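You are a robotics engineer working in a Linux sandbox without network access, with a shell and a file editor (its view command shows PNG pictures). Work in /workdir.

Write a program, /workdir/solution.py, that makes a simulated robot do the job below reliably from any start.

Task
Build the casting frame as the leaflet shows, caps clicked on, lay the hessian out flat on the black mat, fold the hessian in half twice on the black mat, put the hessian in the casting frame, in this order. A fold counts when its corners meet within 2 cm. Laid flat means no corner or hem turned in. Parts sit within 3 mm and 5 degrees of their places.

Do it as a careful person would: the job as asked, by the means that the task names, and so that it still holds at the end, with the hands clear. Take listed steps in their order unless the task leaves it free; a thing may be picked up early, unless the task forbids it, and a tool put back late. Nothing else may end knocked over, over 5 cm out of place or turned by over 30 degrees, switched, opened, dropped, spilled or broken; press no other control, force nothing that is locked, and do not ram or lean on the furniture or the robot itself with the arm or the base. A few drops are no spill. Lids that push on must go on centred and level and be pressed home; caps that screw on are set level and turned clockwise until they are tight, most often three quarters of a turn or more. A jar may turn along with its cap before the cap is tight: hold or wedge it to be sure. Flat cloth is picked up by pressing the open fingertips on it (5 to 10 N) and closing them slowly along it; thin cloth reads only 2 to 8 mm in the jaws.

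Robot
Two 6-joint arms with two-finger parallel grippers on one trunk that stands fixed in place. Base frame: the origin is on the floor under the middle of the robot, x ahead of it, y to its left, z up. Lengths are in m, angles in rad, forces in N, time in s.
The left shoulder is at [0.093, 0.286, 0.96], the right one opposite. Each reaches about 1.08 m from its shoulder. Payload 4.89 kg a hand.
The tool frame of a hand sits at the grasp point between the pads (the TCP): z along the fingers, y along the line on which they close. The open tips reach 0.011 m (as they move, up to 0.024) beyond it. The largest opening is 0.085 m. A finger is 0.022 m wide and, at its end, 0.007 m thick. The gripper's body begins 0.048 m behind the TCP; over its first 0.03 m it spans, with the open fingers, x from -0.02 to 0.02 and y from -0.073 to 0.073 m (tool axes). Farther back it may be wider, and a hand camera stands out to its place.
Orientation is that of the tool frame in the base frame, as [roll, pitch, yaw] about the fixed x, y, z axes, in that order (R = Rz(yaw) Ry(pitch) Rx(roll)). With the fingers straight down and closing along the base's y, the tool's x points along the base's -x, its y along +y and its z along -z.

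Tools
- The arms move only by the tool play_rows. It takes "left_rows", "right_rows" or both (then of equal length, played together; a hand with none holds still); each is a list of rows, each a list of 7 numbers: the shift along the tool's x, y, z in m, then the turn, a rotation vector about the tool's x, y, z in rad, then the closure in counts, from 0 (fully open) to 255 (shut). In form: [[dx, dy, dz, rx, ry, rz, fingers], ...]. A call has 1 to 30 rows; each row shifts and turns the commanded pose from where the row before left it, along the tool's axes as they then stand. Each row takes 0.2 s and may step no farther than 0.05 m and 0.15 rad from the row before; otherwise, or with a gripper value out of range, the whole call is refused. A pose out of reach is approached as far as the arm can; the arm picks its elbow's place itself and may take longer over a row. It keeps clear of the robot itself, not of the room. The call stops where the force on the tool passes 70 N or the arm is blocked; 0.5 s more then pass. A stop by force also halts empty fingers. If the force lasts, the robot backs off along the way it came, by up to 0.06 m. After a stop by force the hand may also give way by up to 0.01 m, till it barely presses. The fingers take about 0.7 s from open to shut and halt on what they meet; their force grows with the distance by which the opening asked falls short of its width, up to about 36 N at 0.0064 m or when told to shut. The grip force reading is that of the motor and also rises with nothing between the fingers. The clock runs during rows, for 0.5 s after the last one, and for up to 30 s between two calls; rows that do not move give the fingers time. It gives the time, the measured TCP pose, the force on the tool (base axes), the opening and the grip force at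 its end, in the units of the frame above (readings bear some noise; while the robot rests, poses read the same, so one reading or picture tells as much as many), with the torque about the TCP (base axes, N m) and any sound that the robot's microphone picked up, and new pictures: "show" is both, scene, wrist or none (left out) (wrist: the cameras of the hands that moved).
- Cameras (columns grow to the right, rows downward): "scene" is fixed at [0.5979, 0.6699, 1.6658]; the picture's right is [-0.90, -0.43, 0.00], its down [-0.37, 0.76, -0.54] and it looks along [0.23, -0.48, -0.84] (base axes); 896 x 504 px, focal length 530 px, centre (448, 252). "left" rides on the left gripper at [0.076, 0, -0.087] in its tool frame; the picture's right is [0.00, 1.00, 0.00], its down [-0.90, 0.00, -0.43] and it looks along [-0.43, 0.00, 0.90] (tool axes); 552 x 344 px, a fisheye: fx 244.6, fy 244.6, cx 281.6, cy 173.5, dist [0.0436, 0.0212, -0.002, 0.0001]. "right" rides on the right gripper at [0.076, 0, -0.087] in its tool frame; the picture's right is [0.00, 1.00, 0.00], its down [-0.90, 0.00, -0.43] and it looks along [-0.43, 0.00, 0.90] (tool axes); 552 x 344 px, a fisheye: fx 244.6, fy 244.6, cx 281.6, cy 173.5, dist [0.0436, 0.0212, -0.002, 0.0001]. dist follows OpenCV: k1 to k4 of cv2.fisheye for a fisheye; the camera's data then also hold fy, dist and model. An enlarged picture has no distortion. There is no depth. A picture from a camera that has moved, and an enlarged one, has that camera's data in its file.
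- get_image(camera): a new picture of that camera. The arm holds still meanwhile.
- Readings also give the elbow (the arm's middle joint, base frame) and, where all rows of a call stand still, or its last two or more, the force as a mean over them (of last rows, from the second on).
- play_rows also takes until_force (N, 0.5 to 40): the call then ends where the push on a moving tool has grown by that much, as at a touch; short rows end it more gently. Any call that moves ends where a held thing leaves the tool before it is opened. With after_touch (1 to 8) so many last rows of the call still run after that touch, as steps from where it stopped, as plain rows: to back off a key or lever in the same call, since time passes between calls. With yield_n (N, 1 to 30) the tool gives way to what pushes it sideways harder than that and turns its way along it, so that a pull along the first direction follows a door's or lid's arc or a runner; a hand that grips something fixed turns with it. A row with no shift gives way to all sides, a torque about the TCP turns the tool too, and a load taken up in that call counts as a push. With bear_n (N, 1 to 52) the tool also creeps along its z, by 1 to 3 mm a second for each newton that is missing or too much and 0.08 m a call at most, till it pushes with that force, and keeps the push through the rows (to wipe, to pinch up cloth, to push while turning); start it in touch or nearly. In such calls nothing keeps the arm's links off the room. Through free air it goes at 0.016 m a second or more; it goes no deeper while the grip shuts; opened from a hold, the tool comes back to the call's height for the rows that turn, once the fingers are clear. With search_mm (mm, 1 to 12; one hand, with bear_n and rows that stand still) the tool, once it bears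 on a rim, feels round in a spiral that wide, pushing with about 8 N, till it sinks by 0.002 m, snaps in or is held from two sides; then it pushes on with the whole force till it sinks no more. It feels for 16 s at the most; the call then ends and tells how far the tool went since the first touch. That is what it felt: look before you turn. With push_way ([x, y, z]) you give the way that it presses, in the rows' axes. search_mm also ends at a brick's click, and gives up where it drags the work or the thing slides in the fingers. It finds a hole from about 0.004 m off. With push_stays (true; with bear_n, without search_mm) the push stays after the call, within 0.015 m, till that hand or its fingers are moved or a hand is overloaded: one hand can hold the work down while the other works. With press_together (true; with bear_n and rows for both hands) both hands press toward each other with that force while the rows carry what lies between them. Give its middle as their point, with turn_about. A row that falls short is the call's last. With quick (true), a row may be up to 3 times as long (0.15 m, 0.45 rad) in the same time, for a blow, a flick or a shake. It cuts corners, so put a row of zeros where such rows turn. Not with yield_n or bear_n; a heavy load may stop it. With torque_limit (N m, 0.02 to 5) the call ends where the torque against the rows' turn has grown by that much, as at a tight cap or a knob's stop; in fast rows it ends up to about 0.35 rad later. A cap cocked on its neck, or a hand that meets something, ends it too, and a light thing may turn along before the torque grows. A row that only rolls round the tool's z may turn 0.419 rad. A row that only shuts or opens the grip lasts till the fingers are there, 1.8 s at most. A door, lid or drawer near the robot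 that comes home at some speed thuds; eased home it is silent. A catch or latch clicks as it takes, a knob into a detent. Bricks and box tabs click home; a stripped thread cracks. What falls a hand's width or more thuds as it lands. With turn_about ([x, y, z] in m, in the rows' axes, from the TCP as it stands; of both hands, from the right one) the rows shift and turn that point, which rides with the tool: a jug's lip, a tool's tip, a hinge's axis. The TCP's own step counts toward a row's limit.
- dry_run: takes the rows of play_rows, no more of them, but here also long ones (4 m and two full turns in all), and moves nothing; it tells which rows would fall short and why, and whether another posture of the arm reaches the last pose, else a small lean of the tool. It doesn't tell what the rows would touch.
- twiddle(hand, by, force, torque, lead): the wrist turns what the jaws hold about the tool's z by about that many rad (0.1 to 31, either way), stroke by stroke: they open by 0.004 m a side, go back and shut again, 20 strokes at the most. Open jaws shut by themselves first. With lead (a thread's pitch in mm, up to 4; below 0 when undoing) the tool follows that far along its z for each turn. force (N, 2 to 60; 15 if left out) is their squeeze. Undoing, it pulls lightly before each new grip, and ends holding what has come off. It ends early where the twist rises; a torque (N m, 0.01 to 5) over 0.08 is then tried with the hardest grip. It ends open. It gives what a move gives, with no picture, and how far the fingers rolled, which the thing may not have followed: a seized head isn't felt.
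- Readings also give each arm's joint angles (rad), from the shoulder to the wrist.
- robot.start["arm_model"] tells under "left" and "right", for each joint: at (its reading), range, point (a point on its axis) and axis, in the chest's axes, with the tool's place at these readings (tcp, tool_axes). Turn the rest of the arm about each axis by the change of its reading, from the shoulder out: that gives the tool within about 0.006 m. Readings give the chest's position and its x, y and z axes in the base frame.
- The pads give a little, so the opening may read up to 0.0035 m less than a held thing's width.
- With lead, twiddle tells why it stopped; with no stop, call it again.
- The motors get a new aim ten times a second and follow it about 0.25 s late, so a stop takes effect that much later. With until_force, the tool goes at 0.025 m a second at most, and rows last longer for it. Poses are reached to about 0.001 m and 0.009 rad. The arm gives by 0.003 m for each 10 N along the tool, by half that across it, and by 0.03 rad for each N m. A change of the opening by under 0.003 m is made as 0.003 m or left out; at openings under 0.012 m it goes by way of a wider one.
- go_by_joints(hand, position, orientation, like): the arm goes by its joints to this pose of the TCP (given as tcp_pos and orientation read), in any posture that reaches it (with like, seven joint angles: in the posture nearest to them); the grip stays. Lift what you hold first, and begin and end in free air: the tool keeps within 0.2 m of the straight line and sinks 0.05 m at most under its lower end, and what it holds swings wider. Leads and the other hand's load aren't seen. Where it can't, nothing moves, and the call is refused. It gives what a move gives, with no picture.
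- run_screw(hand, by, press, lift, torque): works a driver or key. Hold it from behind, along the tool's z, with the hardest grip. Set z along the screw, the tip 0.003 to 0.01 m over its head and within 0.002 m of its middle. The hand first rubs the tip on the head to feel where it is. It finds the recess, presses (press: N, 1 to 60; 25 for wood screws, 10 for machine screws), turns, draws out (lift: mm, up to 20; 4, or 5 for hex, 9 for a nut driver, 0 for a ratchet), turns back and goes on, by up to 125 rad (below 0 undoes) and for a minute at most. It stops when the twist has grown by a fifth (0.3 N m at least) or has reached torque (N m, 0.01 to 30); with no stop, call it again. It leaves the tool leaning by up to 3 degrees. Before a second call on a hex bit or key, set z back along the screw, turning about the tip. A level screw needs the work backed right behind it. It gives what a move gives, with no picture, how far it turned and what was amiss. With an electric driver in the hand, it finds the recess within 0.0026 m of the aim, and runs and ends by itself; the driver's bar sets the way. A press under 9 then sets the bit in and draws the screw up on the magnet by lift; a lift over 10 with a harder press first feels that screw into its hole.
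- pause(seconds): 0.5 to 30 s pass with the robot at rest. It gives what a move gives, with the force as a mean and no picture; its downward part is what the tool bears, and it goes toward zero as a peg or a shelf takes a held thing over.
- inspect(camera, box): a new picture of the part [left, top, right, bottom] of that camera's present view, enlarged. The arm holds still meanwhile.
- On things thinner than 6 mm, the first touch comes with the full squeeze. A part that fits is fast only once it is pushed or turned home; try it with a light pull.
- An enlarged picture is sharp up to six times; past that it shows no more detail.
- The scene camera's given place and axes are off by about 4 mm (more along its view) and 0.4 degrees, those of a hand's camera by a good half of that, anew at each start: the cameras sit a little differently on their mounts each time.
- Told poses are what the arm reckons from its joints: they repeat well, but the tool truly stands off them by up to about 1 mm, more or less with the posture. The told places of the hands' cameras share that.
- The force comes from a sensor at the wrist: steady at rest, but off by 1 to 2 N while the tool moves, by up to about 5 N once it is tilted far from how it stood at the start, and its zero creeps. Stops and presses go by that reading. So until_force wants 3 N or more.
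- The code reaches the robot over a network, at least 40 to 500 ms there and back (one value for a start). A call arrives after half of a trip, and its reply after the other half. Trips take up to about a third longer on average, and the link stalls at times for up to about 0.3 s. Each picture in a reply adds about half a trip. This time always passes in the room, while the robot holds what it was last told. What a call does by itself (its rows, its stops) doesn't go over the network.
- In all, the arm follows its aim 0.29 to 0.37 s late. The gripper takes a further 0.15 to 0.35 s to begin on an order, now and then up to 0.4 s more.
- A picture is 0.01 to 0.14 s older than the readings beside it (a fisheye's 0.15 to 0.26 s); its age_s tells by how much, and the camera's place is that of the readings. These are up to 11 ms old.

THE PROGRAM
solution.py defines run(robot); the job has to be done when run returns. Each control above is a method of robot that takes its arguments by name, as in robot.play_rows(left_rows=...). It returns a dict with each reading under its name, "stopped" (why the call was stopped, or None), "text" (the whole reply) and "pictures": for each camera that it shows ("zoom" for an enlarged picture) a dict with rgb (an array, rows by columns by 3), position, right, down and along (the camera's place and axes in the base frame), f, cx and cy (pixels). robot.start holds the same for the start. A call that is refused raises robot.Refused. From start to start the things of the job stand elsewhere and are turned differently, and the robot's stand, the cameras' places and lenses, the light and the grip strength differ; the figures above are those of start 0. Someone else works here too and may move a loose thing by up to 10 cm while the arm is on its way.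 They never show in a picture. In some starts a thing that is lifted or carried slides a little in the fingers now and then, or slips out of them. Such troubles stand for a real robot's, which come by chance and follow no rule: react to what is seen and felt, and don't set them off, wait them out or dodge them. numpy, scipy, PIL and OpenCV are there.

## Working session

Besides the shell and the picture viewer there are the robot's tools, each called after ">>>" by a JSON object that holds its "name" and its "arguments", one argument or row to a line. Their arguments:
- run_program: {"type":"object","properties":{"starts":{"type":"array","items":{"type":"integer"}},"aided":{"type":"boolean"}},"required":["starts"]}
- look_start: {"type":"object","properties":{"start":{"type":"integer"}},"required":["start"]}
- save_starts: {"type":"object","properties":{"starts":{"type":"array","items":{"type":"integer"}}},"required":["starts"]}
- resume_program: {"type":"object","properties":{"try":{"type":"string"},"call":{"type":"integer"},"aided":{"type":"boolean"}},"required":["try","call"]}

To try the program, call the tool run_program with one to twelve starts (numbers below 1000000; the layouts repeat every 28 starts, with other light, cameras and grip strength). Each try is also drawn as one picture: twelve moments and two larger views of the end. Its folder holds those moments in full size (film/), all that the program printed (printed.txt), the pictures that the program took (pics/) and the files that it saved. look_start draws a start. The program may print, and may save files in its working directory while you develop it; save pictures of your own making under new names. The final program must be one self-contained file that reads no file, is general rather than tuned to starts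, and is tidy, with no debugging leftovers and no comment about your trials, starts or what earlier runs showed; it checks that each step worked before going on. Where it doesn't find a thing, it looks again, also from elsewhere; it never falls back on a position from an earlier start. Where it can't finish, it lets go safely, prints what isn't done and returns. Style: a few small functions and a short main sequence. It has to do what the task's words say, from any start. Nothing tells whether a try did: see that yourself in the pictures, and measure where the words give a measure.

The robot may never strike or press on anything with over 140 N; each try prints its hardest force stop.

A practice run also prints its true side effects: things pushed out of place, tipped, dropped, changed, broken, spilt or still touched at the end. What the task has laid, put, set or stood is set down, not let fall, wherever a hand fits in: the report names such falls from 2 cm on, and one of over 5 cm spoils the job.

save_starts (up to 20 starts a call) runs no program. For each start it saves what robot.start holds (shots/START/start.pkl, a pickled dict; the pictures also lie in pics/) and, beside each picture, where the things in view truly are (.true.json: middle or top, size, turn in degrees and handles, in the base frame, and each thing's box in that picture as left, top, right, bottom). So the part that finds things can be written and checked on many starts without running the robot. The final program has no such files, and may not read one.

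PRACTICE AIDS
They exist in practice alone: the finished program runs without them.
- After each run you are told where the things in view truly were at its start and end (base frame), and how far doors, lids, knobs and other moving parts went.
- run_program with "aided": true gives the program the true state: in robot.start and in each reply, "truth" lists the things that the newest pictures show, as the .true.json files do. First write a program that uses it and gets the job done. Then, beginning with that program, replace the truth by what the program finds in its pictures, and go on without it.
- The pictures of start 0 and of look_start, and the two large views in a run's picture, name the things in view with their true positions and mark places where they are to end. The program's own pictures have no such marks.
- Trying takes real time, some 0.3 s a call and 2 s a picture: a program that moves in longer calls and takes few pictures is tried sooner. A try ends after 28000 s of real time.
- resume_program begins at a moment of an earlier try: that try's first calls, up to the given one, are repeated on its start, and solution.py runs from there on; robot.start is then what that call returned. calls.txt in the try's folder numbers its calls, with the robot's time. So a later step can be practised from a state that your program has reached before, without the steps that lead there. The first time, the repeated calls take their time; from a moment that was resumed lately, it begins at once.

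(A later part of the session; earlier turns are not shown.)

```bash
cd /workdir; cat src/d_see_cloth.py src/e_cloth.py
```

```text
# ---------------------------------------------------------------- finding the mat and the hessian

HESSIAN = np.array([0.276, 0.254])
MAT = np.array([0.32, 0.37, 0.002])
Mat = namedtuple('Mat', 'near y z edge')            # x of its near side, y of its middle, its top, x of the table's edge


def runs_of(flags, along):
    """The stretches of a line over which flags hold, as (from, to)."""
    ends = np.flatnonzero(np.diff(np.r_[0, flags, 0])).reshape(-1, 2)
    return [(along[a], along[b - 1]) for a, b in ends if b - a > 8]


def see_mat(picture, z):
    """The black mat and the table's edge, told by the green of the table; or None."""
    grid = plane_grid(on_plane(picture, (276, 200), z), 0.26, z, 0.001)
    redness, blueness, _ = cv2.split(sample(picture, shades(picture), grid))
    green = (redness + blueness < -0.18) & (2 * redness - blueness < 0.55)
    strips = runs_of(green[:, 160:360].mean(1) > 0.5, grid[:, 0, 0])
    if not strips:
        return None
    edge, near = strips[0]
    beside = (grid[:, 0, 0] > near + 0.01) & (grid[:, 0, 0] < near + 0.15)
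    for right, left in runs_of(green[beside].mean(0) < 0.5, grid[0, :, 1]):
        if abs(left - right - MAT[1]) < 0.02:
            return Mat(near, (left + right) / 2, z, edge)
    return None


def colour_cast(picture, mat):
    """What the light and the camera add to all shades, told by the grey along the mat's near side."""
    points = [[(mat.near + 0.01, mat.y + y, mat.z) for y in np.linspace(-0.17, 0.17, 60)]]
    return np.nanmedian(sample(picture, shades(picture), points), (0, 1)) * (1, 1, 0)


def see_hessian(picture, low, high, z):
    """The hessian's outline within a box, anticlockwise with a point every mm; or None."""
    grid = plane_grid(np.add(low, high) / 2, np.subtract(high, low).max() / 2, z, 0.0007)
    image = np.nan_to_num(sample(picture, shades(picture), grid) - picture['cast'])
    redness, blueness, light = cv2.split(image)
    inside = np.all((grid[..., :2] > low) & (grid[..., :2] < high), -1)
    cloth = blobs(cv2.erode(np.uint8(inside & (blueness < -0.27) & (redness > 0.07)), disc(9)), 1500)
    if sum(map(cv2.contourArea, cloth)) < 8000:
        return None
    seeds = np.int32(cv2.erode(np.uint8((blueness > -0.14) | (redness < -0.08)), disc(5)) | ~inside)
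    cv2.fillPoly(seeds, cloth, 2)
    regions = cv2.watershed(np.uint8(np.clip(np.dstack([light * 45, 128 + 120 * image[..., :2]]), 0, 255)), seeds)
    pixels = blobs(cv2.morphologyEx(np.uint8(regions != 1), cv2.MORPH_OPEN, disc(3)))[0]
    outline = gaussian_filter1d(grid[pixels[:, 1], pixels[:, 0], :2], 1.5, axis=0, mode='wrap')
    way = np.r_[0, np.cumsum(apart(outline[1:], outline[:-1]))]
    return np.array([np.interp(np.arange(0, way[-1], 0.001), way, part) for part in outline.T]).T


def sharp_corners(outline):
    """The outline's corners, as (index, bearing into the cloth, angle)."""
    def arms(reach):
        ahead, behind = (np.roll(outline, k, 0) - outline for k in (-reach, reach))
        return bearing(ahead.T), (bearing(behind.T) - bearing(ahead.T)) % 360
    (_, close), (ahead, wide) = arms(10), arms(25)
    tips = (close == minimum_filter1d(close, 41, mode='wrap')) & (wide < 150)
    return [(i, ahead[i] + wide[i] / 2, wide[i]) for i in np.flatnonzero(tips)]


def quadrangle(outline):
    """Where the four sides' lines meet: near left, near right, far right, far left."""
    centre, _, turn = cv2.minAreaRect(np.float32(outline))
    lines = []
    for facing in nearest(turn, 0, 90) + np.array([90, 180, 270, 0]):
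        out, along = (outline - centre) @ heading(facing), (outline - centre) @ heading(facing + 90)
        side = outline[(out > 0) & (np.abs(along) < 0.75 * along.max())]
        dx, dy, x, y = cv2.fitLine(np.float32(side * 1000), cv2.DIST_L1, 0, 0.01, 0.01).ravel()
        lines.append(np.cross((x / 1000, y / 1000, 1), (dx, dy, 0)))
    meets = np.cross(lines, np.roll(lines, -1, 0))
    return meets[:, :2] / meets[:, 2:]


def extent(corners):
    """A quadrangle's length away from the robot and its width."""
    return apart(corners, np.roll(corners, 1, 0)).reshape(2, 2).mean(0)


def is_oblong(outline, size, slack, rounding):
    """Whether an outline fills an oblong of a size, right into its corners."""
    corners = quadrangle(outline)
    filled = cv2.contourArea(np.float32(outline)) / cv2.contourArea(np.float32(corners))
    blunt = apart(outline[:, None], corners).min(0).max()
    misfit = np.abs(np.sort(extent(corners)) - np.sort(size)).max()
    note('oblong', corners, extent(corners), filled, blunt, misfit)
    return misfit < slack and blunt < rounding and abs(filled - 1) < 0.04


# ---------------------------------------------------------------- handling the hessian

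MAT_LOOKOUTS = [pose((0.70, 0.0), 1.02), pose((0.66, 0.1), 1.1), pose((0.66, -0.1), 1.1), pose((0.84, 0.0), 1.1)]
Grip = namedtuple('Grip', 'inside outside tilt force draw')     # draw: a first stroke inward that stands a fold up
Corner = namedtuple('Corner', 'tip inward along doubt')         # along: its place on the outline
CORNER_GRIPS = [Grip(0.040, 0.004, 2, 8, 0), Grip(0.044, -0.006, 0, 8, 0)]
FOLD_GRIP = Grip(0.021, 0.014, 10, 5, 0.006)
PACKET_TOP = 0.006      # height of the twice folded hessian's open end
RIGHTWARD = 0.035       # the hessian is laid this far right of the mat's middle, where both hands reach it upright


def find_mat(rig, table):
    """Finds the black mat, and on it the colour cast of each hand's camera."""
    def see(picture):
        mat = see_mat(picture, table + MAT[2])
        return [] if mat is None else (mat, colour_cast(picture, mat))
    for hand, other in ((rig.right, rig.left), (rig.left, rig.right)):
        park(other)
        mat, hand.cast = search(hand, see, 'black mat', MAT_LOOKOUTS)
    return mat


def see_on_mat(picture, mat):
    outline = see_hessian(picture, (mat.edge - 0.08, mat.y - 0.24), (mat.near + 0.38, mat.y + 0.195), mat.z + 0.001)
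    return [] if outline is None else outline


def survey(rig, mat, middle=None, height=0.3):
    """The hessian's outline, seen from right above it."""
    def see(picture):
        return see_on_mat(picture, mat)
    middle = np.array((mat.near + MAT[0] / 2, mat.y)) if middle is None else middle
    rise(rig.left, mat.z + 0.13)
    park(rig.right)
    for _ in range(3):
        rig.left.go((camera_over(np.r_[middle, mat.z], mat.z + height, 0), OPEN), still=2)
        outline = see(rig.left.look(150, 150))
        if not len(outline):
            outline = search(rig.left, see, 'hessian', MAT_LOOKOUTS)
        before, middle = middle, (outline.min(0) + outline.max(0)) / 2
        if apart(before, middle) < 0.04:
            break
    note('survey', middle, [(t['own_corners'], t['lies_open'], t['top_z']) for t in truth('hessian')])
    return outline


def holds_cloth(*hands):
    return all(hand.width > 0.0008 for hand in hands)


def carry(rig, *legs, step=0.015, still=1):
    """Moves hands that hold the hessian; raises Slipped if one loses it."""
    if not rig.move(*legs, step=step, still=still) or not holds_cloth(*legs[0]):
        raise Slipped


def touch(rig, spots, opening):
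    """Sets the fingertips down on the cloth at {hand: pose}."""
    if not rig.move({hand: (shifted(at, (0, 0, 0.065)), opening) for hand, at in spots.items()},
                    {hand: shifted(at, (0, 0, 0.025)) for hand, at in spots.items()}, still=1):
        raise Slipped
    for hand, at in spots.items():
        hand.feel(shifted(at, (0, 0, -0.016)))


def pinch(rig, hands, force, drift=(0, 0)):
    """Presses the open fingertips on the cloth and closes them along it; tells whether they hold it."""
    if not rig.move({hand: (shifted(hand.pose, drift), 0) for hand in hands}, jaw=0.003, still=2, bear_n=force):
        rig.move({hand: (None, 0) for hand in hands}, still=2)
    rig.move({hand: shifted(hand.pose, (0, 0, 0.004)) for hand in hands}, still=1)
    note('pinch', *hands)
    return holds_cloth(*hands)


def pinch_edge(hand, mat, point, inward, yaw, grip):
    """Pinches at an edge: one finger stands inside it and the other sweeps in toward it."""
    way, opening = heading(inward), grip.inside + grip.outside
    at = pose(point + way * (grip.inside - opening / 2), mat.z + 0.001, yaw, grip.tilt * way)
    touch(hand.rig, {hand: backed(at, TIP)}, opening)
    if grip.draw:
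        hand.go(shifted(hand.pose, grip.draw * way), step=0.002, still=1, bear_n=grip.force)
    return pinch(hand.rig, [hand], grip.force, way * opening / 2)


def flat_corners(rig, mat, outline):
    """The outline's corners; a second view tells how far each stands off the mat, as the tip of a fold does."""
    rig.left.go(shifted(rig.left.pose, (-0.07, 0.07)), still=2)
    other = see_on_mat(rig.left.look(172, 172), mat)
    other = other if len(other) else outline
    def raised(i):
        return apart(np.roll(outline, 20 - i, 0)[:40, None], other).min(1).max()
    corners = [Corner(outline[i], inward, i / 1000, raised(i) + 0.0002 * max(0, abs(angle - 92) - 12))
               for i, inward, angle in sharp_corners(outline) if outline[i, 0] > mat.edge + 0.005]
    return sorted(corners, key=lambda corner: corner.doubt)


def hem_ends(corners, outline, held):
    """The two corners, for the left and the right hand, that are likeliest the ends of one hem; or None.

    Corners that last hung free are truer than those at the places where the hessian was held.
    """
    def doubt(pair):
        arcs = np.array([1, -1]) * (pair[1].along - pair[0].along) % (len(outline) / 1000)
        return np.abs(arcs - HESSIAN.mean()).min() + sum(
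            8 * end.doubt + 0.12 * any(apart(end.tip, place) < 0.08 for place in held) for end in pair)
    pairs = [(left, right) for left, right in itertools.permutations(corners, 2)
             if apart(left.tip, right.tip) > 0.18 and left.tip[1] > right.tip[1] + 0.07]
    note('pairs', [(p[0].tip.round(2), p[1].tip.round(2), round(doubt(p), 3)) for p in sorted(pairs, key=doubt)[:3]])
    return min(pairs, key=doubt, default=None)


def take_corner(hand, mat, corner, turn):
    """Pinches a corner so that the wrist can then make a turn; gives the yaw after it."""
    yaw = nearest(corner.inward - 90, np.clip(-70 * hand.side - turn / 2, -60, 55))
    if hand.go(pose(corner.tip + (0, 0.08 * hand.side), mat.z + 0.14, yaw), pose(corner.tip, mat.z + 0.12, yaw)):
        for grip in (CORNER_GRIPS * 2)[hand.side > 0:]:
            if pinch_edge(hand, mat, corner.tip, corner.inward, yaw, grip):
                return yaw + turn
            hand.grip(0.03)
    raise Slipped


def smooth_off(rig, outward):
    """Sets the held corners down and strokes them out as the jaws open; outward is {hand: direction}."""
    for hand in outward:
        hand.feel(shifted(hand.pose, (0, 0, -0.02)))
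    rig.move({hand: (shifted(hand.pose, 0.022 * way), 0.044) for hand, way in outward.items()}, jaw=0.003, bear_n=5, still=1)
    rig.move(*[{hand: shifted(hand.pose, (*out * way, up)) for hand, way in outward.items()}
               for out, up in ((0, 0.008), (0.035, 0.008), (0.035, 0.05))], step=0.012)


def shake_out(hand, mat, yaw):
    """Lifts the hessian in one hand and lays it down along the mat, which brings out its corners."""
    def held(y, z):
        return {hand: pose((mat.near + 0.15, mat.y + y * hand.side), mat.z + z, yaw)}
    carry(hand.rig, {hand: shifted(hand.pose, (0, 0, max(0, mat.z + 0.22 - hand.pose[2])))}, held(-0.15, 0.42), step=0.025, still=4)
    carry(hand.rig, *[held(*at) for at in ((-0.14, 0.37), (-0.08, 0.33), (0, 0.25), (0.07, 0.16), (0.11, 0.08), (0.125, 0.033))])
    smooth_off(hand.rig, {hand: heading(90 * hand.side)})


def let_go(rig, mat):
    """Lays down on the mat whatever cloth a hand still holds aloft, and takes the hands away."""
    hands = sorted((rig.left, rig.right), key=holds_cloth, reverse=True)
    aloft = [hand for hand in hands if hand.opening < 0.003 and holds_cloth(hand) and hand.pose[2] > mat.z + 0.06][:1]
    for hand in hands:
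        if hand not in aloft:
            hand.grip(max(hand.width, 0.025))
            park(hand)
    for hand in aloft:
        with suppress(Slipped):
            shake_out(hand, mat, hand.pose[3])
        park(hand)


def spread(rig, mat, left, right, middle):
    """Lifts the hessian by two corners, draws their hem taut and lays it down, the same face up; gives where it was held."""
    hem = bearing(right.tip - left.tip)
    away = np.sign((middle - left.tip) @ heading(hem + 90))
    inward = {hand: -hand.side * (90 - 45 * away) for hand in (rig.right, rig.left)}
    yaws = {hand: take_corner(hand, mat, corner, nearest(inward[hand] - corner.inward, -90 - hem, 360))
            for hand, corner in ((rig.right, right), (rig.left, left))}
    def held(x, z, span):
        return {hand: pose((mat.near + 0.148 + away * x, mat.y - RIGHTWARD + hand.side * span / 2), mat.z + z, yaw)
                for hand, yaw in yaws.items()}
    high = held(0, 0.33, 0.18)
    carry(rig, {hand: np.r_[((2 * hand.pose + at) / 3)[:2], mat.z + 0.18, ((hand.pose + at) / 2)[3:]] for hand, at in high.items()},
          high, step=0.025)
    rig.move(held(0, 0.33, 0.34), step=0.003, until_force=4.5)
    span = apart(rig.left.pose, rig.right.pose) - 0.006
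    note('taut', span, *yaws)
    carry(rig, held(0.192, 0.29, span), step=0.02, still=4)
    carry(rig, *[held(x, z, span) for x, z in ((0.187, 0.26), (0.127, 0.238), (0.067, 0.208), (0, 0.163), (-0.058, 0.113),
                                               (-0.088, 0.068), (-0.098, 0.033))], step=0.014)
    smooth_off(rig, {hand: -heading(way) for hand, way in inward.items()})
    return list(held(-0.11, 0, span + 0.02).values())


def tug(rig, mat, corners, shifts):
    """Presses on corners and draws them along the mat; shifts is {hand: (corner's index, shift)}."""
    inward = {hand: unit(corners.mean(0) - corners[i]) for hand, (i, _) in shifts.items()}
    spots = {hand: pose(corners[i] + 0.025 * inward[hand], mat.z + TIP, -90 * hand.side) for hand, (i, _) in shifts.items()}
    rig.move({hand: (shifted(at, (0, 0.03 * hand.side, 0.1)), 0) for hand, at in spots.items()},
             {hand: shifted(at, (0, 0, 0.006)) for hand, at in spots.items()}, still=1)
    rig.move(dict.fromkeys(spots), still=6, bear_n=5)
    note('press', *spots)
    rig.move({hand: shifted(hand.pose, by) for hand, (_, by) in shifts.items()}, step=0.003, bear_n=5, still=2)
    note('drawn', *spots)
    rig.move({hand: shifted(hand.pose, (0, 0, 0.05)) for hand in spots})


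def square_up(rig, mat, outline):
    """Draws the nearly flat hessian smooth toward the robot, then tugs it till its diagonals are alike."""
    corners = quadrangle(outline)
    tug(rig, mat, corners, {hand: (i, (min(mat.near + 0.008 - corners[i, 0], -0.004), 0.002 * hand.side))
                            for i, hand in enumerate((rig.left, rig.right))})
    for left in range(3, -1, -1):
        outline = survey(rig, mat)
        corners = quadrangle(outline)
        ways = [unit(corners[i] - corners[i - 2]) for i in (0, 3)]
        skew = np.ptp(outline @ ways[1]) - np.ptp(outline @ ways[0]) + 0.002
        note('skew', skew, diag_truth())
        if abs(skew) < 0.005 or not left or not is_oblong(outline, HESSIAN, 0.02, 0.02):
            return outline
        shift = (0.003 + abs(skew) / 2) * ways[int(skew < 0)]
        tug(rig, mat, corners, {rig.left: (0 if skew > 0 else 3, shift), rig.right: (2 if skew > 0 else 1, -shift)})


def lay_out(rig, mat):
    """Lays the hessian out flat on the mat; gives its corners."""
    held = []
    for _ in range(4 * TRIES):
        outline = survey(rig, mat)
        if is_oblong(outline, HESSIAN, 0.03, 0.03):
            outline = square_up(rig, mat, outline)
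            if is_oblong(outline, HESSIAN, 0.01, 0.01):
                return quadrangle(outline)
        corners = flat_corners(rig, mat, outline)
        ends, held = hem_ends(corners, outline, held), []
        note('corners', [(c.tip.round(3), round(c.doubt, 4)) for c in corners]); gp('lay')
        park(rig.left)
        try:
            if ends:
                held = spread(rig, mat, *ends, outline.mean(0))
            elif corners:
                hand = rig.left if corners[0].tip[1] > mat.y else rig.right
                shake_out(hand, mat, take_corner(hand, mat, corners[0], nearest(-90 * hand.side - corners[0].inward, 0, 360)))
        except Slipped:
            note('SLIPPED lay')
            let_go(rig, mat)
    raise Stuck('the hessian would not lie flat')


def fold_lengthwise(rig, mat, corners):
    """Lifts the hessian by its middle line and lays it down doubled, its near end a little over the table's edge."""
    near, far = corners[:2].mean(0), corners[2:].mean(0)
    yaw, hands = bearing(far - near), (rig.left, rig.right)
    spots = {hand: pose(end + 0.028 * hand.side * heading(yaw), mat.z + TIP, yaw) for hand, end in zip(hands, (near, far))}
    rig.left.go(shifted(spots[rig.left], (-0.03, 0.06, 0.12)))
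    rig.right.go(shifted(spots[rig.right], (-0.03, -0.12, 0.12)))
    for _ in range(3):
        touch(rig, spots, 0.05)
        pinch(rig, list(spots), 8)
        spots = {hand: at for hand, at in spots.items() if not holds_cloth(hand)}
        if not spots:
            break
    else:
        raise Slipped
    span, y = apart(rig.left.pose, rig.right.pose), mat.y - 0.08
    def held(x, dy, z, lean=0):
        return {hand: pose((x + span * (hand is rig.right), y + dy), mat.z + z, 0, (0, lean)) for hand in hands}
    x, x_edge = mat.near + 0.04, mat.edge + 0.001
    carry(rig, {hand: shifted(hand.pose, (0, 0, 0.12)) for hand in hands}, held(x, 0.14, 0.153), still=2)
    carry(rig, held(x, 0.13, 0.133), held(x, 0.08, 0.093, 10), held(x, 0.03, 0.055, 25), held(x, 0.01, 0.033, 35), held(x, 0, 0.031, 35))
    carry(rig, held(x_edge, 0, 0.031, 35), step=0.012)
    rig.move({hand: (None, 0.025) for hand in hands}, still=2)
    rig.move(held(x_edge, -0.03, 0.058, 35), held(x_edge, -0.03, 0.12))
    size = extent(corners) * (1, 0.5)
    outline = survey(rig, mat, np.array((mat.edge + 0.11, y + 0.08)), 0.26)
    if not is_oblong(outline, size, 0.012, 0.03):
        raise Slipped
    return quadrangle(outline)


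def in_a_row(hands, middle, z, span, lean, turn=0):
    """Poses with the fingertips of one or both hands on a line across, leaning away from the robot; two wrists are splayed."""
    poses = {}
    for hand in hands:
        yaw, out = -90 * hand.side, hand.side * (len(hands) - 1)
        tool = Rotation.from_euler('xyz', (-12 * out, -lean, turn), degrees=True).as_matrix() @ axes(pose((0, 0), 0, yaw))
        poses[hand] = pose_with((middle[0], middle[1] + out * span / 2, z) - TIP * tool[:, 2], tool, yaw)
    return poses


def take_by_faces(rig, mat, hands, y, span, lean, turn=0):
    """Closes the jaws on cloth that overhangs the table's edge, one finger under and one over it; gives where."""
    for clearance in (0.008, 0.012):
        place = np.array((mat.edge - clearance - 0.014 * abs(heading(turn)[1]), y))
        around = in_a_row(hands, place + (0.007 + 0.03 * heading(lean)[0], 0), mat.z - 0.003, span, lean, turn)
        behind = {hand: backed(at, 0.055) for hand, at in around.items()}
        above = {hand: (at, 0.06) for hand, at in in_a_row(hands, place - (0.06, 0), mat.z + 0.13, span + 0.1, 40).items()}
        if rig.move(above, behind, still=1) and rig.move(around, step=0.015, still=1):
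            rig.move({hand: (at, 0.002) for hand, at in in_a_row(hands, place, mat.z + 0.001, span, lean, turn).items()},
                     dict.fromkeys(hands, (None, 0)), jaw=0.006, still=2)
            note('faces', *hands)
            if all(0.0008 < hand.width < 0.009 for hand in hands):
                return place
        rig.move(dict.fromkeys(hands, (None, 0.06)), still=2)
        rig.move(behind, above, step=0.02)
    raise Slipped


def even_up(hand, mat, end, way):
    """Draws the packet's upper half along a bearing till it ends where the lower half does.

    Seen low from behind, the upper half's end stands out even where it falls short.
    """
    for _ in range(4):
        hand.go((camera_over(np.r_[end, mat.z], mat.z + 0.09, way, -40), OPEN), still=2)
        outline = see_hessian(hand.look(), end - 0.09, end + 0.09, mat.z + PACKET_TOP)
        if outline is None:
            break
        along, across = ((outline - end) @ spin(way)[:2, :2]).T
        excess = np.median(along[(np.abs(across) < 0.045) & (along > -0.06)])
        note('excess', excess); gp('even')
        if abs(excess) < 0.005:
            return
        touch(hand.rig, {hand: pose(end - 0.045 * heading(way), mat.z + 0.02, way)}, 0.055)
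        hand.go(shifted(hand.pose, -excess * heading(way)), step=0.003, still=1, bear_n=4)
        rise(hand, mat.z + 0.07)
    raise Slipped


def see_packet(rig, mat, middle, size):
    """The corners of the twice folded hessian."""
    outline = survey(rig, mat, middle, 0.19)
    if not is_oblong(outline, size, 0.015, 0.02):
        raise Slipped
    return quadrangle(outline)


def fold_across(rig, mat, corners, length):
    """Takes the strip's overhanging end and lays it over onto the far end; gives the packet's corners."""
    far, span, hands = corners[2:].mean(0), extent(corners)[1] - 0.036, (rig.left, rig.right)
    start = take_by_faces(rig, mat, hands, corners[:2, 1].mean(), span, 68)
    end = far - (start[0] - far[0] + length + 0.024, -0.004)
    carry(rig, *[in_a_row(hands, start + part * (end - start), mat.z + z, span, lean) for part, z, lean in
                 ((0.07, 0.031, 62), (0.25, 0.066, 45), (0.5, 0.086, 20), (0.75, 0.071, -5), (0.92, 0.046, -15), (1, 0.025, -18))],
          step=0.012)
    rig.move({hand: (shifted(hand.pose, (0.008, 0)), 0.016) for hand in hands}, still=2)
    rig.move({hand: shifted(hand.pose, (0.03, 0, -0.008)) for hand in hands}, step=0.006, still=1)
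    rig.move(in_a_row(hands, far, mat.z + 0.1, span + 0.06, 0))
    park(rig.right)
    even_up(rig.left, mat, far, 0)
    return see_packet(rig, mat, far - (0.065, 0), extent(corners) * (0.5, 1))


def press_fold(hand, mat, corners):
    """Presses the packet's last fold flat with the open fingertips."""
    along = corners[0] - corners[1]
    at = pose(corners[0] - 0.055 * unit(along) + 0.018 * heading(bearing(along) - 90), mat.z + 0.02, bearing(along) - 90)
    hand.go((shifted(at, (0, 0, 0.06)), OPEN), shifted(at, (0, 0, 0.03)))
    hand.go(at, step=0.008, still=1)
    hand.go(None, still=6, bear_n=12)
    note('pressed', hand)
    rise(hand, mat.z + 0.09)


def take_fold(rig, mat, corners):
    """Pinches all four layers of the packet at the middle of its last fold."""
    hand = rig.left
    for _ in range(3):
        corners = see_packet(rig, mat, corners.mean(0), extent(corners))
        fold, inward = corners[:2].mean(0), bearing(corners[0] - corners[1]) - 90
        hand.go(pose(fold, mat.z + 0.14, inward - 90))
        if pinch_edge(hand, mat, fold, inward, inward - 90, FOLD_GRIP) and hand.width > 0.0035:
            return
        hand.grip(0.025)
    raise Slipped


def slide_to_edge(rig, mat, corners):
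    """Draws the packet by its last fold round a quarter turn, till its hems overhang the table's edge; gives its corners."""
    hand = rig.left
    take_fold(rig, mat, corners)
    G(rig, 'pinched')
    start, radius = hand.pose, hand.pose[0] - mat.edge - 0.031
    carry(rig, *[{hand: pose(start[:2] + radius * (heading(90 + turn) - (0, 1)), start[2], turn - 90)} for turn in range(10, 91, 10)],
          step=0.012)
    G(rig, 'dragged')
    hand.go((shifted(hand.pose, (0, -0.006)), 0.02), still=2)
    hand.go(shifted(hand.pose, (0, -0.004, 0.05)), step=0.015)
    dragged = quadrangle(survey(rig, mat, hand.pose[:2] + (0, 0.05), 0.19))
    gp('released')
    park(hand)
    even_up(rig.right, mat, dragged[[0, 3]].mean(0), bearing(dragged[0] - dragged[1]))
    return see_packet(rig, mat, dragged.mean(0), extent(corners))


def see_in_frame(hand, frame):
    """The outline of what hessian lies between the fences, or None."""
    floor = frame.table + INLAY_TOP
    hand.go((camera_over(np.r_[frame.centre, floor], floor + 0.185, 0), OPEN), still=2)
    return see_hessian(hand.look(130, 130), frame.centre - INLAY, frame.centre + INLAY, floor + 0.005)


def fetch_back(rig, mat, frame):
    """Brings the hessian back onto the mat if it lies in the frame."""
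    hand = rig.left
    for _ in range(TRIES):
        outline = see_in_frame(hand, frame)
        if outline is None:
            return
        spot = np.clip(outline.mean(0), frame.centre - INLAY + 0.04, frame.centre + INLAY - 0.04)
        with suppress(Slipped):
            touch(rig, {hand: pose(spot, frame.table + INLAY_TOP + 0.005 + TIP, -90)}, 0.05)
            if pinch(rig, [hand], 8):
                carry(rig, {hand: shifted(hand.pose, (0, 0, 0.3))})
        let_go(rig, mat)


def put_in_frame(rig, mat, corners, frame):
    """Takes the packet by its overhanging hems and lays it in the frame."""
    hand = rig.left
    near, far = corners[:2].mean(0), corners[2:].mean(0)
    turn = np.clip(bearing(far - near), -20, 20)
    start = take_by_faces(rig, mat, [hand], near[1] + 0.006 + (mat.edge - 0.008 - near[0]) * np.tan(np.radians(turn)), 0, 85, turn)
    G(rig, 'gripped')
    carry(rig, *[in_a_row([hand], start + x * heading(turn), mat.z + z, 0, lean, turn)
                 for x, z, lean in ((0.008, 0.035, 62), (0.043, 0.095, 25), (0.078, 0.15, 0), (0.09, 0.21, 0))])
    def held(x, height, lean=0):
        return in_a_row([hand], on_frame(frame, x, 0.006, 0), frame.table + INLAY_TOP + height, 0, lean)
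    carry(rig, held(0.078, 0.195), step=0.02, still=4)
    G(rig, 'hang')
    carry(rig, *[held(*at) for at in ((0.078, 0.115), (0.058, 0.1), (0.028, 0.086), (-0.002, 0.064, 8), (-0.024, 0.038, 16), (-0.037, 0.014, 20))],
          step=0.012)
    G(rig, 'down')
    hand.go((shifted(hand.pose, (-0.006, 0)), 0.018), still=2)
    hand.go(shifted(hand.pose, (-0.012, 0, 0.02)), shifted(hand.pose, (-0.02, 0, 0.1)), step=0.012)
    outline = see_in_frame(hand, frame)
    if outline is None or not is_oblong(outline, extent(corners), 0.012, 0.015):
        raise Slipped
```

```bash
cd /workdir; cat src/c_frame.py src/f_main.py
```

```text
# ---------------------------------------------------------------- building the frame

LOOKOUTS = [pose((0.84, 0.22), 1.12, 0, (8, 0)), pose((0.70, 0.38), 1.10), pose((0.74, 0.0), 1.10),
            pose((0.78, 0.50), 1.08, -90), pose((0.80, 0.15), 1.05, -130)]
TRAVEL = 0.13           # height of the TCP over the table on the way
REACH = 1.12            # from an arm's root to the farthest thing that it takes
TRIES = 5
GIVE = np.array([0.00012, 0.00012, 0, 0, 0, 1.2])       # how far a hand yields for each N and N m


def rise(hand, z):
    if hand.pose[2] < z:
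        hand.shift(0, 0, z - hand.pose[2])


def park(hand):
    """Takes a hand up and out to its own side."""
    aside = pose((0.6, 0.36 * hand.side), 1.0, -30 * hand.side)
    if apart(hand.pose, aside) > 0.01:
        rise(hand, 0.88)
        hand.go(pose((hand.pose[0] * 0.8 + 0.12, 0.27 * hand.side), max(hand.pose[2], 0.95), hand.pose[3]), (aside, OPEN))


def search(hand, see, what, lookouts=LOOKOUTS):
    """Looks from one place after another till see(picture) gives something."""
    for lookout in lookouts:
        hand.go((lookout, OPEN), still=1)
        found = see(hand.look(172, 172))
        if len(found):
            return found
    raise Unseen(f'no {what} is to be seen')


def camera_over(point, z, yaw, tilt=0):
    """The pose from which the upper middle of the hand's picture falls on a point."""
    at = pose(point, z, yaw, -tilt * heading(yaw))
    camera, gaze = at[:3] + axes(at) @ CAMERA, axes(at) @ (-0.26, 0, 0.97)
    return shifted(at, (point[:3] - camera - gaze * (point[2] - camera[2]) / gaze[2])[:2])


def find_frame(hand, z=0.76):
    """Measures the base from several sides; the same pictures tell how the camera sits on the hand."""
    def see(picture):
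        outline = inlay_outline(picture, z)
        return [] if outline is None else inlay_guess(picture, outline, z)
    for _ in range(TRIES):
        guess, views = search(hand, see, 'base', LOOKOUTS[1:]), []
        for yaw, height, tilt in ((60, 0.19, 12), (0, 0.17, 0), (-40, 0.24, -10), (-90, 0.19, 8), (-150, 0.17, 0)):
            hand.go(camera_over(guess, z + height, yaw, tilt), still=2)
            picture = hand.look(130, 130)
            views += [(picture, outline) for outline in [inlay_outline(picture, z)] if outline is not None]
        if len(views) >= 4:
            inlay, error, misfit = fit_inlay(views, guess)
            note('frame', inlay, error * 1000, misfit)
            if misfit < 0.0012:
                hand.mount_error += error
                return Frame(inlay[:2], inlay[3], inlay[2] - INLAY_TOP, rim_shades([picture for picture, _ in views], inlay))
    raise Stuck('the base could not be measured')


def on_frame(frame, x, y, height):
    return np.r_[frame.centre, frame.table] + spin(frame.yaw) @ (x, y, height)


def inset(points, frame):
    """How far points lie within the inlay's edges; below zero outside it."""
    return (INLAY - np.abs((np.asarray(points)[..., :2] - frame.centre) @ spin(frame.yaw)[:2, :2])).min(-1)


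def loose(things, hand, frame):
    """Those of the things that are off the base and within the hand's reach, the nearest first."""
    return sorted((thing for thing in things if inset(thing, frame) < -0.03 and apart(thing, hand.root) < REACH), key=lambda thing: thing[0])


def close_in(hand, see, thing, lookout):
    """Looks at a thing from nearby till it is seen where it was expected; gives it, or None."""
    for _ in range(TRIES):
        hand.go(*lookout(thing), still=2)
        seen = see(hand.look())
        if not seen:
            return None
        before, thing = thing, min(seen, key=lambda other: apart(other, thing))
        note('closer', thing)
        if apart(thing, before) < 0.008:
            return thing
    return None


def grasp(hand, at, opening, width):
    """Goes along the fingers to a pose and shuts them on a part; tells whether it is in the jaws."""
    hand.go((backed(at, 0.06), opening))
    hand.settle(backed(at, 0.032))
    if not hand.feel(at, 6):
        hand.grip(0, jaw=0.004)
        note('gripped', hand)
        if hand.holds(width):
            return True
        hand.grip(opening, jaw=0.004)
    hand.go(backed(at, 0.075))
    return False


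def set_down(hand, at, table):
    """Lowers the held part onto the table and lets go."""
    rise(hand, table + TRAVEL)
    hand.go(shifted(at, (0, 0, hand.pose[2] - at[2])), shifted(at, (0, 0, 0.05)), step=0.03)
    hand.feel(shifted(at, (0, 0, -0.015)), 8)
    note('set down', hand)
    hand.grip(hand.width + 0.02, jaw=0.004)
    rise(hand, table + TRAVEL)


def staging(frame, offset, height):
    """The pose for standing a fence beyond the base, where an upright hand reaches it."""
    across = nearest(frame.yaw + 90, -60)
    return pose(on_frame(frame, 0.172, 0, 0)[:2] - offset * heading(across), frame.table + height, across)


def lift_clear(hand, stray, frame):
    """Takes a fence however it lies and lays it down in the open; tells whether the jaws got it."""
    at = pose(stray, frame.table + TIP, nearest(stray[2], -60))
    hand.go((shifted(at, (0, 0, 0.14)), 0.052), shifted(at, (0, 0, 0.09)), still=1)
    hand.feel(at)
    hand.shift(0, 0, 0.003)
    hand.grip(0, jaw=0.004)
    note('lift clear', hand)
    held = hand.width > THICK / 2
    if not held:
        hand.grip(0.052)
    hand.shift(0, 0, 0.1, step=0.015)
    if held:
        set_down(hand, staging(frame, 0, TIP), frame.table)
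    return held


def drag_clear(hand, stray, frame):
    """Presses the open fingertips on a fence and draws it into the open."""
    def pressing(middle, yaw):
        at = hand.reachable(pose(middle[:2] + 0.012 * unit(middle[:2] - hand.root[:2]), frame.table + THICK + 0.02, yaw), 0.01)
        return backed(pose(middle[:2] + 0.0005 * at[4:], frame.table + THICK, yaw, at[4:]), 0.016)
    start, goal = pressing(stray, nearest(stray[2] - 90, 0)), pressing(staging(frame, 0, 0), frame.yaw)
    hand.go((shifted(start, (0, 0, 0.11)), 0.07), shifted(start, (0, 0, 0.05)), still=1)
    hand.feel(shifted(start, (0, 0, -0.015)))
    note('pressing', hand)
    hand.go(shifted(goal, (0, 0, hand.pose[2] - start[2])), step=0.005, turn=2, bear_n=5, still=1)
    note('dragged', hand)
    rise(hand, frame.table + TRAVEL)


def hand_over(rig, frame):
    """Passes a fence that the left hand holds on its side to the right hand, which stands it beside the base."""
    left, right = rig.left, rig.right
    spot = on_frame(frame, -0.01, -0.168, TALL)
    middle = spot + (0, 0, 0.075)
    giving = backed(pose(middle[:2] + (0.04, 0), middle[2], 0, (0, -45)), 0.014)
    taking = backed(pose(middle[:2] - (0.03, 0), middle[2], 0, (0, 45)), 0.018)
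    rise(left, frame.table + TRAVEL)
    left.go(shifted(giving, (0, 0, 0.03)), giving, step=0.03, still=1)
    right.go((backed(taking, 0.2), 0.05))
    taken = left.holds(TALL) and grasp(right, taking, 0.05, THICK)
    G(rig, 'handover'); note('handover', left, right)
    if taken:
        left.grip(0.06, jaw=0.006)
        left.go(backed(giving, 0.08), shifted(backed(giving, 0.08), (0, 0.12, 0.06)))
        if right.holds(THICK):
            set_down(right, pose(spot[:2] - (0.03, 0), spot[2], 0), frame.table)
    park(right)
    if left.holds(TALL):
        set_down(left, pose(spot[:2] + (0.04, 0), frame.table + TIP, 0), frame.table)


def stand_up(rig, kind, frame, fitted):
    """Does the next thing toward standing up a fence that has fallen; fitted: (place, yaw) of those on their pins."""
    def see(picture):
        def is_fitted(stray, place, yaw):
            ends = stray[:2] + np.outer((-0.08, 0.08), heading(stray[2]))
            seen_at = on_plane(picture, project(picture, place), frame.table + TALL)
            return np.abs((ends - seen_at[:2]) @ heading(yaw + 90)).max() < 0.016
        return [stray for stray in see_strays(picture, kind, frame)
                if apart(stray, hand.root) < REACH and not any(is_fitted(stray, *seat) for seat in fitted)]
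    hand = rig.left
    stray = search(hand, see, kind.name)[0]
    hand.go(camera_over(np.r_[stray[:2], frame.table], frame.table + 0.2, nearest(stray[2], -10)), still=2)
    picture = hand.look()
    stray = next((other for other in see(picture) if apart(other, stray) < 0.03), stray)
    lying = on_its_side(picture, kind, stray, frame.table)
    note('stray', stray, lying, [(t['centre'], t['yaw'], t['tilt']) for t in truth(kind.name)])
    if lying is not None:
        stray, at = lying, pose(lying[:2] + 0.04 * heading(lying[2]), frame.table + TIP, nearest(lying[2], 0, 360))
        if hand.slack(at) > 0.008 and abs(at[3]) < 135:
            hand.go(shifted(at, (0, 0, 0.12)))
            if grasp(hand, at, TALL + 0.014, TALL):
                return hand_over(rig, frame)
    if hand.slack(pose(stray, frame.table + TIP)) < 0.008 or not lift_clear(hand, stray, frame):
        drag_clear(hand, stray, frame)


def fence_grip(hand, fence, kind, table):
    """How far from its middle a fence is taken, and the pose and opening, tipped over it as far as the reach needs."""
    for offset, most in ((kind.hole - CAMERA[0], 30), (0.06, 60)):
        top = fence[:2] - offset * heading(fence[2])
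        outward = heading(fence[2] + 90) * np.sign(heading(fence[2] + 90) @ (top - hand.root[:2]))
        for tilt in range(most):
            cos, sin = heading(tilt)
            depth = 0.022 * cos ** 2
            excess = (depth + THICK / 2 * sin) * sin / cos
            at = pose(top, table + TALL, fence[2], tilt * outward)
            at = backed(shifted(at, -excess / 2 * np.r_[cos * outward, sin]), TIP - depth)
            if hand.slack(at) > 0.009:
                return offset, at, THICK * cos + excess + 0.008
    raise Stuck(f'a {kind.name} is out of reach')


def take_fence(hand, kind, frame):
    """Takes the nearest standing fence of a kind; gives how far from its middle, or None if that failed."""
    def see(picture):
        return loose(see_fences(picture, kind, frame), hand, frame)
    def over(fence):
        hover = backed(fence_grip(hand, fence, kind, frame.table)[1], 0.075)
        return shifted(hover, (0, 0, max(0, frame.table + TRAVEL - hover[2]))), hover
    fence = close_in(hand, see, search(hand, see, kind.name)[0], over)
    if fence is None:
        return None
    offset, at, opening = fence_grip(hand, fence, kind, frame.table)
    return offset if grasp(hand, at, opening, THICK) else None


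def fence_in_hand(hand, kind, offset):
    """How far the held fence's middle lies from the TCP along the fence; None if it is not seen there."""
    at, turn = hand.pose, axes(hand.pose) @ np.diag([-1.0, 1, -1])
    move, steps = fit_fence(hand.look(100, 100), kind, at[:3] + turn @ (offset, 0, -0.003), turn, (0.02, 0.0015, 0.01, 0, 0, 0))
    _, ends, holes = np.linalg.norm(steps, axis=-1)
    note('in hand', move[:3] * 1000, np.linalg.norm(steps, axis=-1).ravel(), hand.width, [(t['centre'], t['tilt']) for t in truth(kind.name)])
    return offset + move[0] if hand.holds(THICK) and ends.max() > 0.45 and holes.max() > 0.2 else None


def jiggle(hand, radius, **options):
    """Spirals out round the hand's place and comes back."""
    at = hand.pose
    hand.go(*[shifted(at, min(1, angle / 450) * radius * heading(angle)) for angle in range(90, 811, 45)], at, still=2, **options)


def thread(hand, kind, entry, floor, outward):
    """Lowers the held fence over its pins step by step, yielding sideways.

    An end that catches on a pin's top is jiggled onto it; one that catches lower down is drawn off the other fence.
    """
    hand.go(None, still=3)
    free, jiggles, shifts = hand.load, 0, 0
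    for _ in range(100):
        load, at = hand.load - free, hand.pose
        pitching = load[3:5] @ heading(at[3] + 90)
        note('thread', hand)
        if at[2] < floor or not hand.holds(THICK) or max(jiggles, shifts) > 8:
            break
        if np.hypot(*load[:2]) > 3 or abs(load[5]) > 0.2:
            hand.shift(*(load * GIVE)[[0, 1, 2, 5]], still=2)
        elif load[2] < 2.5 and abs(pitching) < 0.16:
            hand.shift(0, 0, -0.0018, still=2)
        elif at[2] > entry - 0.006:
            jiggle(hand, 0.0018 + 0.0003 * jiggles)
            jiggles += 1
            note('caught')
        elif kind is LONG:
            break
        else:
            aside = 0.0012 * np.sign(pitching) * heading(at[3]) + 0.0006 * outward
            hand.go(shifted(at, (0, 0, 0.002)), shifted(at, (*aside, 0.002)), still=2)
            shifts += 1
            note('caught low')


def lower_on_pin(hand, home, force):
    """Presses down toward a pose, jiggling where that is not reached; tells whether it was."""
    for radius in (0.002, 0.002, 0.003, 0.004, None):
        hand.feel(shifted(home, (0, 0, -0.012)), force)
        note('down', hand, home[:4])
        if hand.pose[2] < home[2] + 0.003:
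            return True
        if radius:
            jiggle(hand, radius, bear_n=6)
            note('jiggled', hand)
    return False


def press_home(hand, kind, place, yaw):
    """Presses both ends of a fence down with the shut fingertips; tells whether they lie at their height."""
    heights = []
    for end in (1, -1):
        at = pose(place[:2] + end * (kind.hole - 0.03) * heading(yaw), place[2] + TIP, yaw)
        hand.go((shifted(at, (0, 0, 0.035)), 0), shifted(at, (0, 0, 0.02)))
        lower_on_pin(hand, at, 15)
        heights.append(hand.pose[2] - at[2])
        rise(hand, at[2] + 0.035)
    note('pressed home', np.array(heights) * 1000, [(t['centre'], t['tilt']) for t in truth(kind.name)])
    return np.abs(heights).max() < 0.004


def seat_fence(hand, kind, offset, place, yaw, frame):
    """Lowers the held fence onto its two pins, its top's middle to a place; tells whether it is on them."""
    hand.go(pose(place[:2] - offset * heading(yaw), frame.table + TRAVEL, yaw), still=2, step=0.03)
    offset = fence_in_hand(hand, kind, offset)
    if offset is None:
        return False
    home = pose(place[:2] - offset * heading(yaw), place[2] + 0.002, yaw)
    entry, outward = home[2] + PIN_TOP - BASE_TOP - TALL / 2 + kind.tongue, unit(place[:2] - frame.centre)
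    hand.settle(shifted(home, (0, 0, entry + 0.008 - home[2])))
    thread(hand, kind, entry, home[2] + 0.005, outward)
    if hand.pose[2] > entry - 0.006 or not hand.holds(THICK):
        return False
    hand.feel(shifted(hand.pose, (0, 0, -0.012)), 6)
    hand.shift(*0.0022 * outward, still=1)
    note('home', hand, home[:4])
    hand.grip(0.032, jaw=0.005)
    rise(hand, place[2] + 0.07)
    if not any(press_home(hand, kind, place, yaw) for _ in range(3)):
        raise Stuck(f'a {kind.name} is jammed on its pins')
    rise(hand, frame.table + TRAVEL)
    return True


def fit_a_fence(rig, kind, place, yaw, frame, fitted):
    """Brings a fence onto its pins; one that can only be taken with a leaning hand is first stood nearer."""
    hand = rig.left
    for _ in range(3 * TRIES):
        try:
            offset = take_fence(hand, kind, frame)
        except Unseen:
            stand_up(rig, kind, frame, fitted)
            continue
        if offset is None:
            continue
        spot, lean = hand.pose, np.hypot(*hand.pose[4:])
        rise(hand, frame.table + TRAVEL)
        if lean < 28 and hand.holds(THICK) and seat_fence(hand, kind, offset, place, yaw, frame):
            return
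        if hand.holds(THICK):
            set_down(hand, spot if lean < 28 else staging(frame, offset, TALL), frame.table)
        else:
            note('LOST', truth(kind.name))
    raise Stuck(f'a {kind.name} would not go on its pins')


def pins(frame):
    """Where the middles of the four caps belong."""
    return [on_frame(frame, x * LONG.hole, y * SHORT.hole, BASE_TOP + TALL + CAP / 2) for x in (1, -1) for y in (-1, 1)]


def cap_grip(cap, caps, frame):
    """The pose at which the fingers, coming down beside a cap, stay clearest of the other caps and the frame."""
    def room(aside, yaw):
        fingers = [cap[:2] + side * out * heading(yaw + 90) + (aside + along) * heading(yaw)
                   for side in (-1, 1) for out in (0.016, 0.028) for along in (-0.011, 0, 0.011)]
        to_frame = inset(fingers, frame) if inset(cap, frame) > 0 else -0.033 - inset(fingers, frame)
        clear = min([0.008, *to_frame] + [apart(fingers, other).min() - CAP / 2 for other in caps if apart(other, cap) > 0.012])
        return clear - 1e-5 * abs(yaw + 90) - 0.7 * abs(aside)
    aside, yaw = max(itertools.product((0, -0.004, 0.004), frame.yaw + np.arange(-135, 45, 15)), key=lambda grip: room(*grip))
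    return pose(cap[:2] + aside * heading(yaw), cap[2] - CAP / 2 + 0.004 + TIP, yaw)


def take_cap(hand, frame, edge):
    """Takes a loose cap from the table or from between the fences; gives the way from its middle to the TCP, or None."""
    def see(picture):
        def seen_at(points, height):
            return on_plane(picture, project(picture, points), frame.table + height + CAP / 2)
        seen = [cap for cap in see_caps(picture, frame.table + CAP / 2)
                if apart(cap, seen_at(pins(frame), 0)).min() > 0.012 and cap[0] > edge]
        caps[:] = [cap for cap in (seen_at(cap, INLAY_TOP) for cap in seen) if inset(cap, frame) > 0] + loose(seen, hand, frame)
        return caps
    def over(cap):
        at = cap_grip(cap, caps, frame)
        return [shifted(at, (*0.05 * heading(at[3]), 0.0825))]
    caps = []
    cap = close_in(hand, see, search(hand, see, 'loose cap', LOOKOUTS[1:] + LOOKOUTS[:1])[0], over)
    if cap is not None:
        at = cap_grip(cap, caps, frame)
        if grasp(hand, at, CAP + 0.012, CAP):
            return at[:3] - cap
    return None


def fit_a_cap(hand, pin, frame, edge):
    for _ in range(2 * TRIES):
        offset = take_cap(hand, frame, edge)
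        if offset is None:
            continue
        spot = hand.pose
        rise(hand, frame.table + 0.11)
        home = np.r_[pin + offset, spot[3], 0, 0]
        hand.go(shifted(home, (0, 0, 0.03)), step=0.03)
        hand.settle(shifted(home, (0, 0, 0.018)))
        note('cap above', hand, [(t['centre'], t['tilt']) for t in truth('pin cap')])
        hand.rig.sounds.clear()
        if hand.holds(CAP) and lower_on_pin(hand, home, 18) and 'snap' in hand.rig.sounds:
            hand.grip(0.03, jaw=0.005)
            rise(hand, frame.table + 0.11)
            return
        note('CAP FAILED', hand, hand.rig.sounds)
        if hand.holds(CAP):
            set_down(hand, spot, frame.table)
    raise Stuck('a cap would not click on')


def bare_pins(hand, frame):
    """The pins on which no cap is seen, from whichever side."""
    bare = pins(frame)
    for yaw in (0, -90, 60):
        if bare:
            hand.go((camera_over(on_frame(frame, 0, 0, TALL), frame.table + 0.24, yaw), OPEN), still=2)
            caps = see_caps(hand.look(140, 140), bare[0][2])
            bare = [pin for pin in bare if all(apart(cap, pin) > 0.006 for cap in caps)]
            note('bare', len(bare))
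    return bare


def build_frame(rig, frame, edge):
    hand = rig.left
    for kind, x, y, yaw in ((LONG, 0, SHORT.hole, frame.yaw), (SHORT, LONG.hole, 0, nearest(frame.yaw + 90, -60))):
        seats = [(on_frame(frame, side * x, side * y, BASE_TOP + TALL), yaw) for side in (-1, 1)]
        for done, seat in enumerate(seats):
            fit_a_fence(rig, kind, *seat, frame, seats[:done])
    bare = pins(frame)
    for _ in range(TRIES):
        for pin in bare:
            fit_a_cap(hand, pin, frame, edge)
        bare = bare_pins(hand, frame)
        if not bare:
            return
    raise Stuck('a cap will not stay on')


# ---------------------------------------------------------------- the job

def fold_into_frame(rig, mat, frame):
    """Lays the hessian out, folds it twice and puts it in the frame; starts over if it slips."""
    for attempt in range(TRIES):
        try:
            if attempt:
                fetch_back(rig, mat, frame)
            flat = lay_out(rig, mat)
            gp('flat')
            strip = fold_lengthwise(rig, mat, flat)
            gp('fold1')
            packet = fold_across(rig, mat, strip, HESSIAN[np.abs(HESSIAN - extent(flat)[0]).argmin()])
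            press_fold(rig.left, mat, packet)
            gp('fold2')
            return put_in_frame(rig, mat, slide_to_edge(rig, mat, packet), frame)
        except Slipped:
            import traceback; note('SLIPPED', traceback.format_exc()[-400:])
            let_go(rig, mat)
    raise Stuck('the hessian kept slipping')


def run(robot):
    rig = rig_for(robot)
    to_do = ['build the casting frame', 'lay out and fold the hessian and put it in the frame']
    try:
        park(rig.right)
        frame = find_frame(rig.left)
        mat = find_mat(rig, frame.table)
        note('state', save_state(rig, frame, mat))
        build_frame(rig, frame, mat.edge)
        to_do.pop(0)
        fold_into_frame(rig, mat, frame)
        gp('frame')
    except (Stuck, robot.Refused) as trouble:
        print(f'Not done: {"; ".join(to_do)} ({trouble}).')
    park(rig.left)
    park(rig.right)
```

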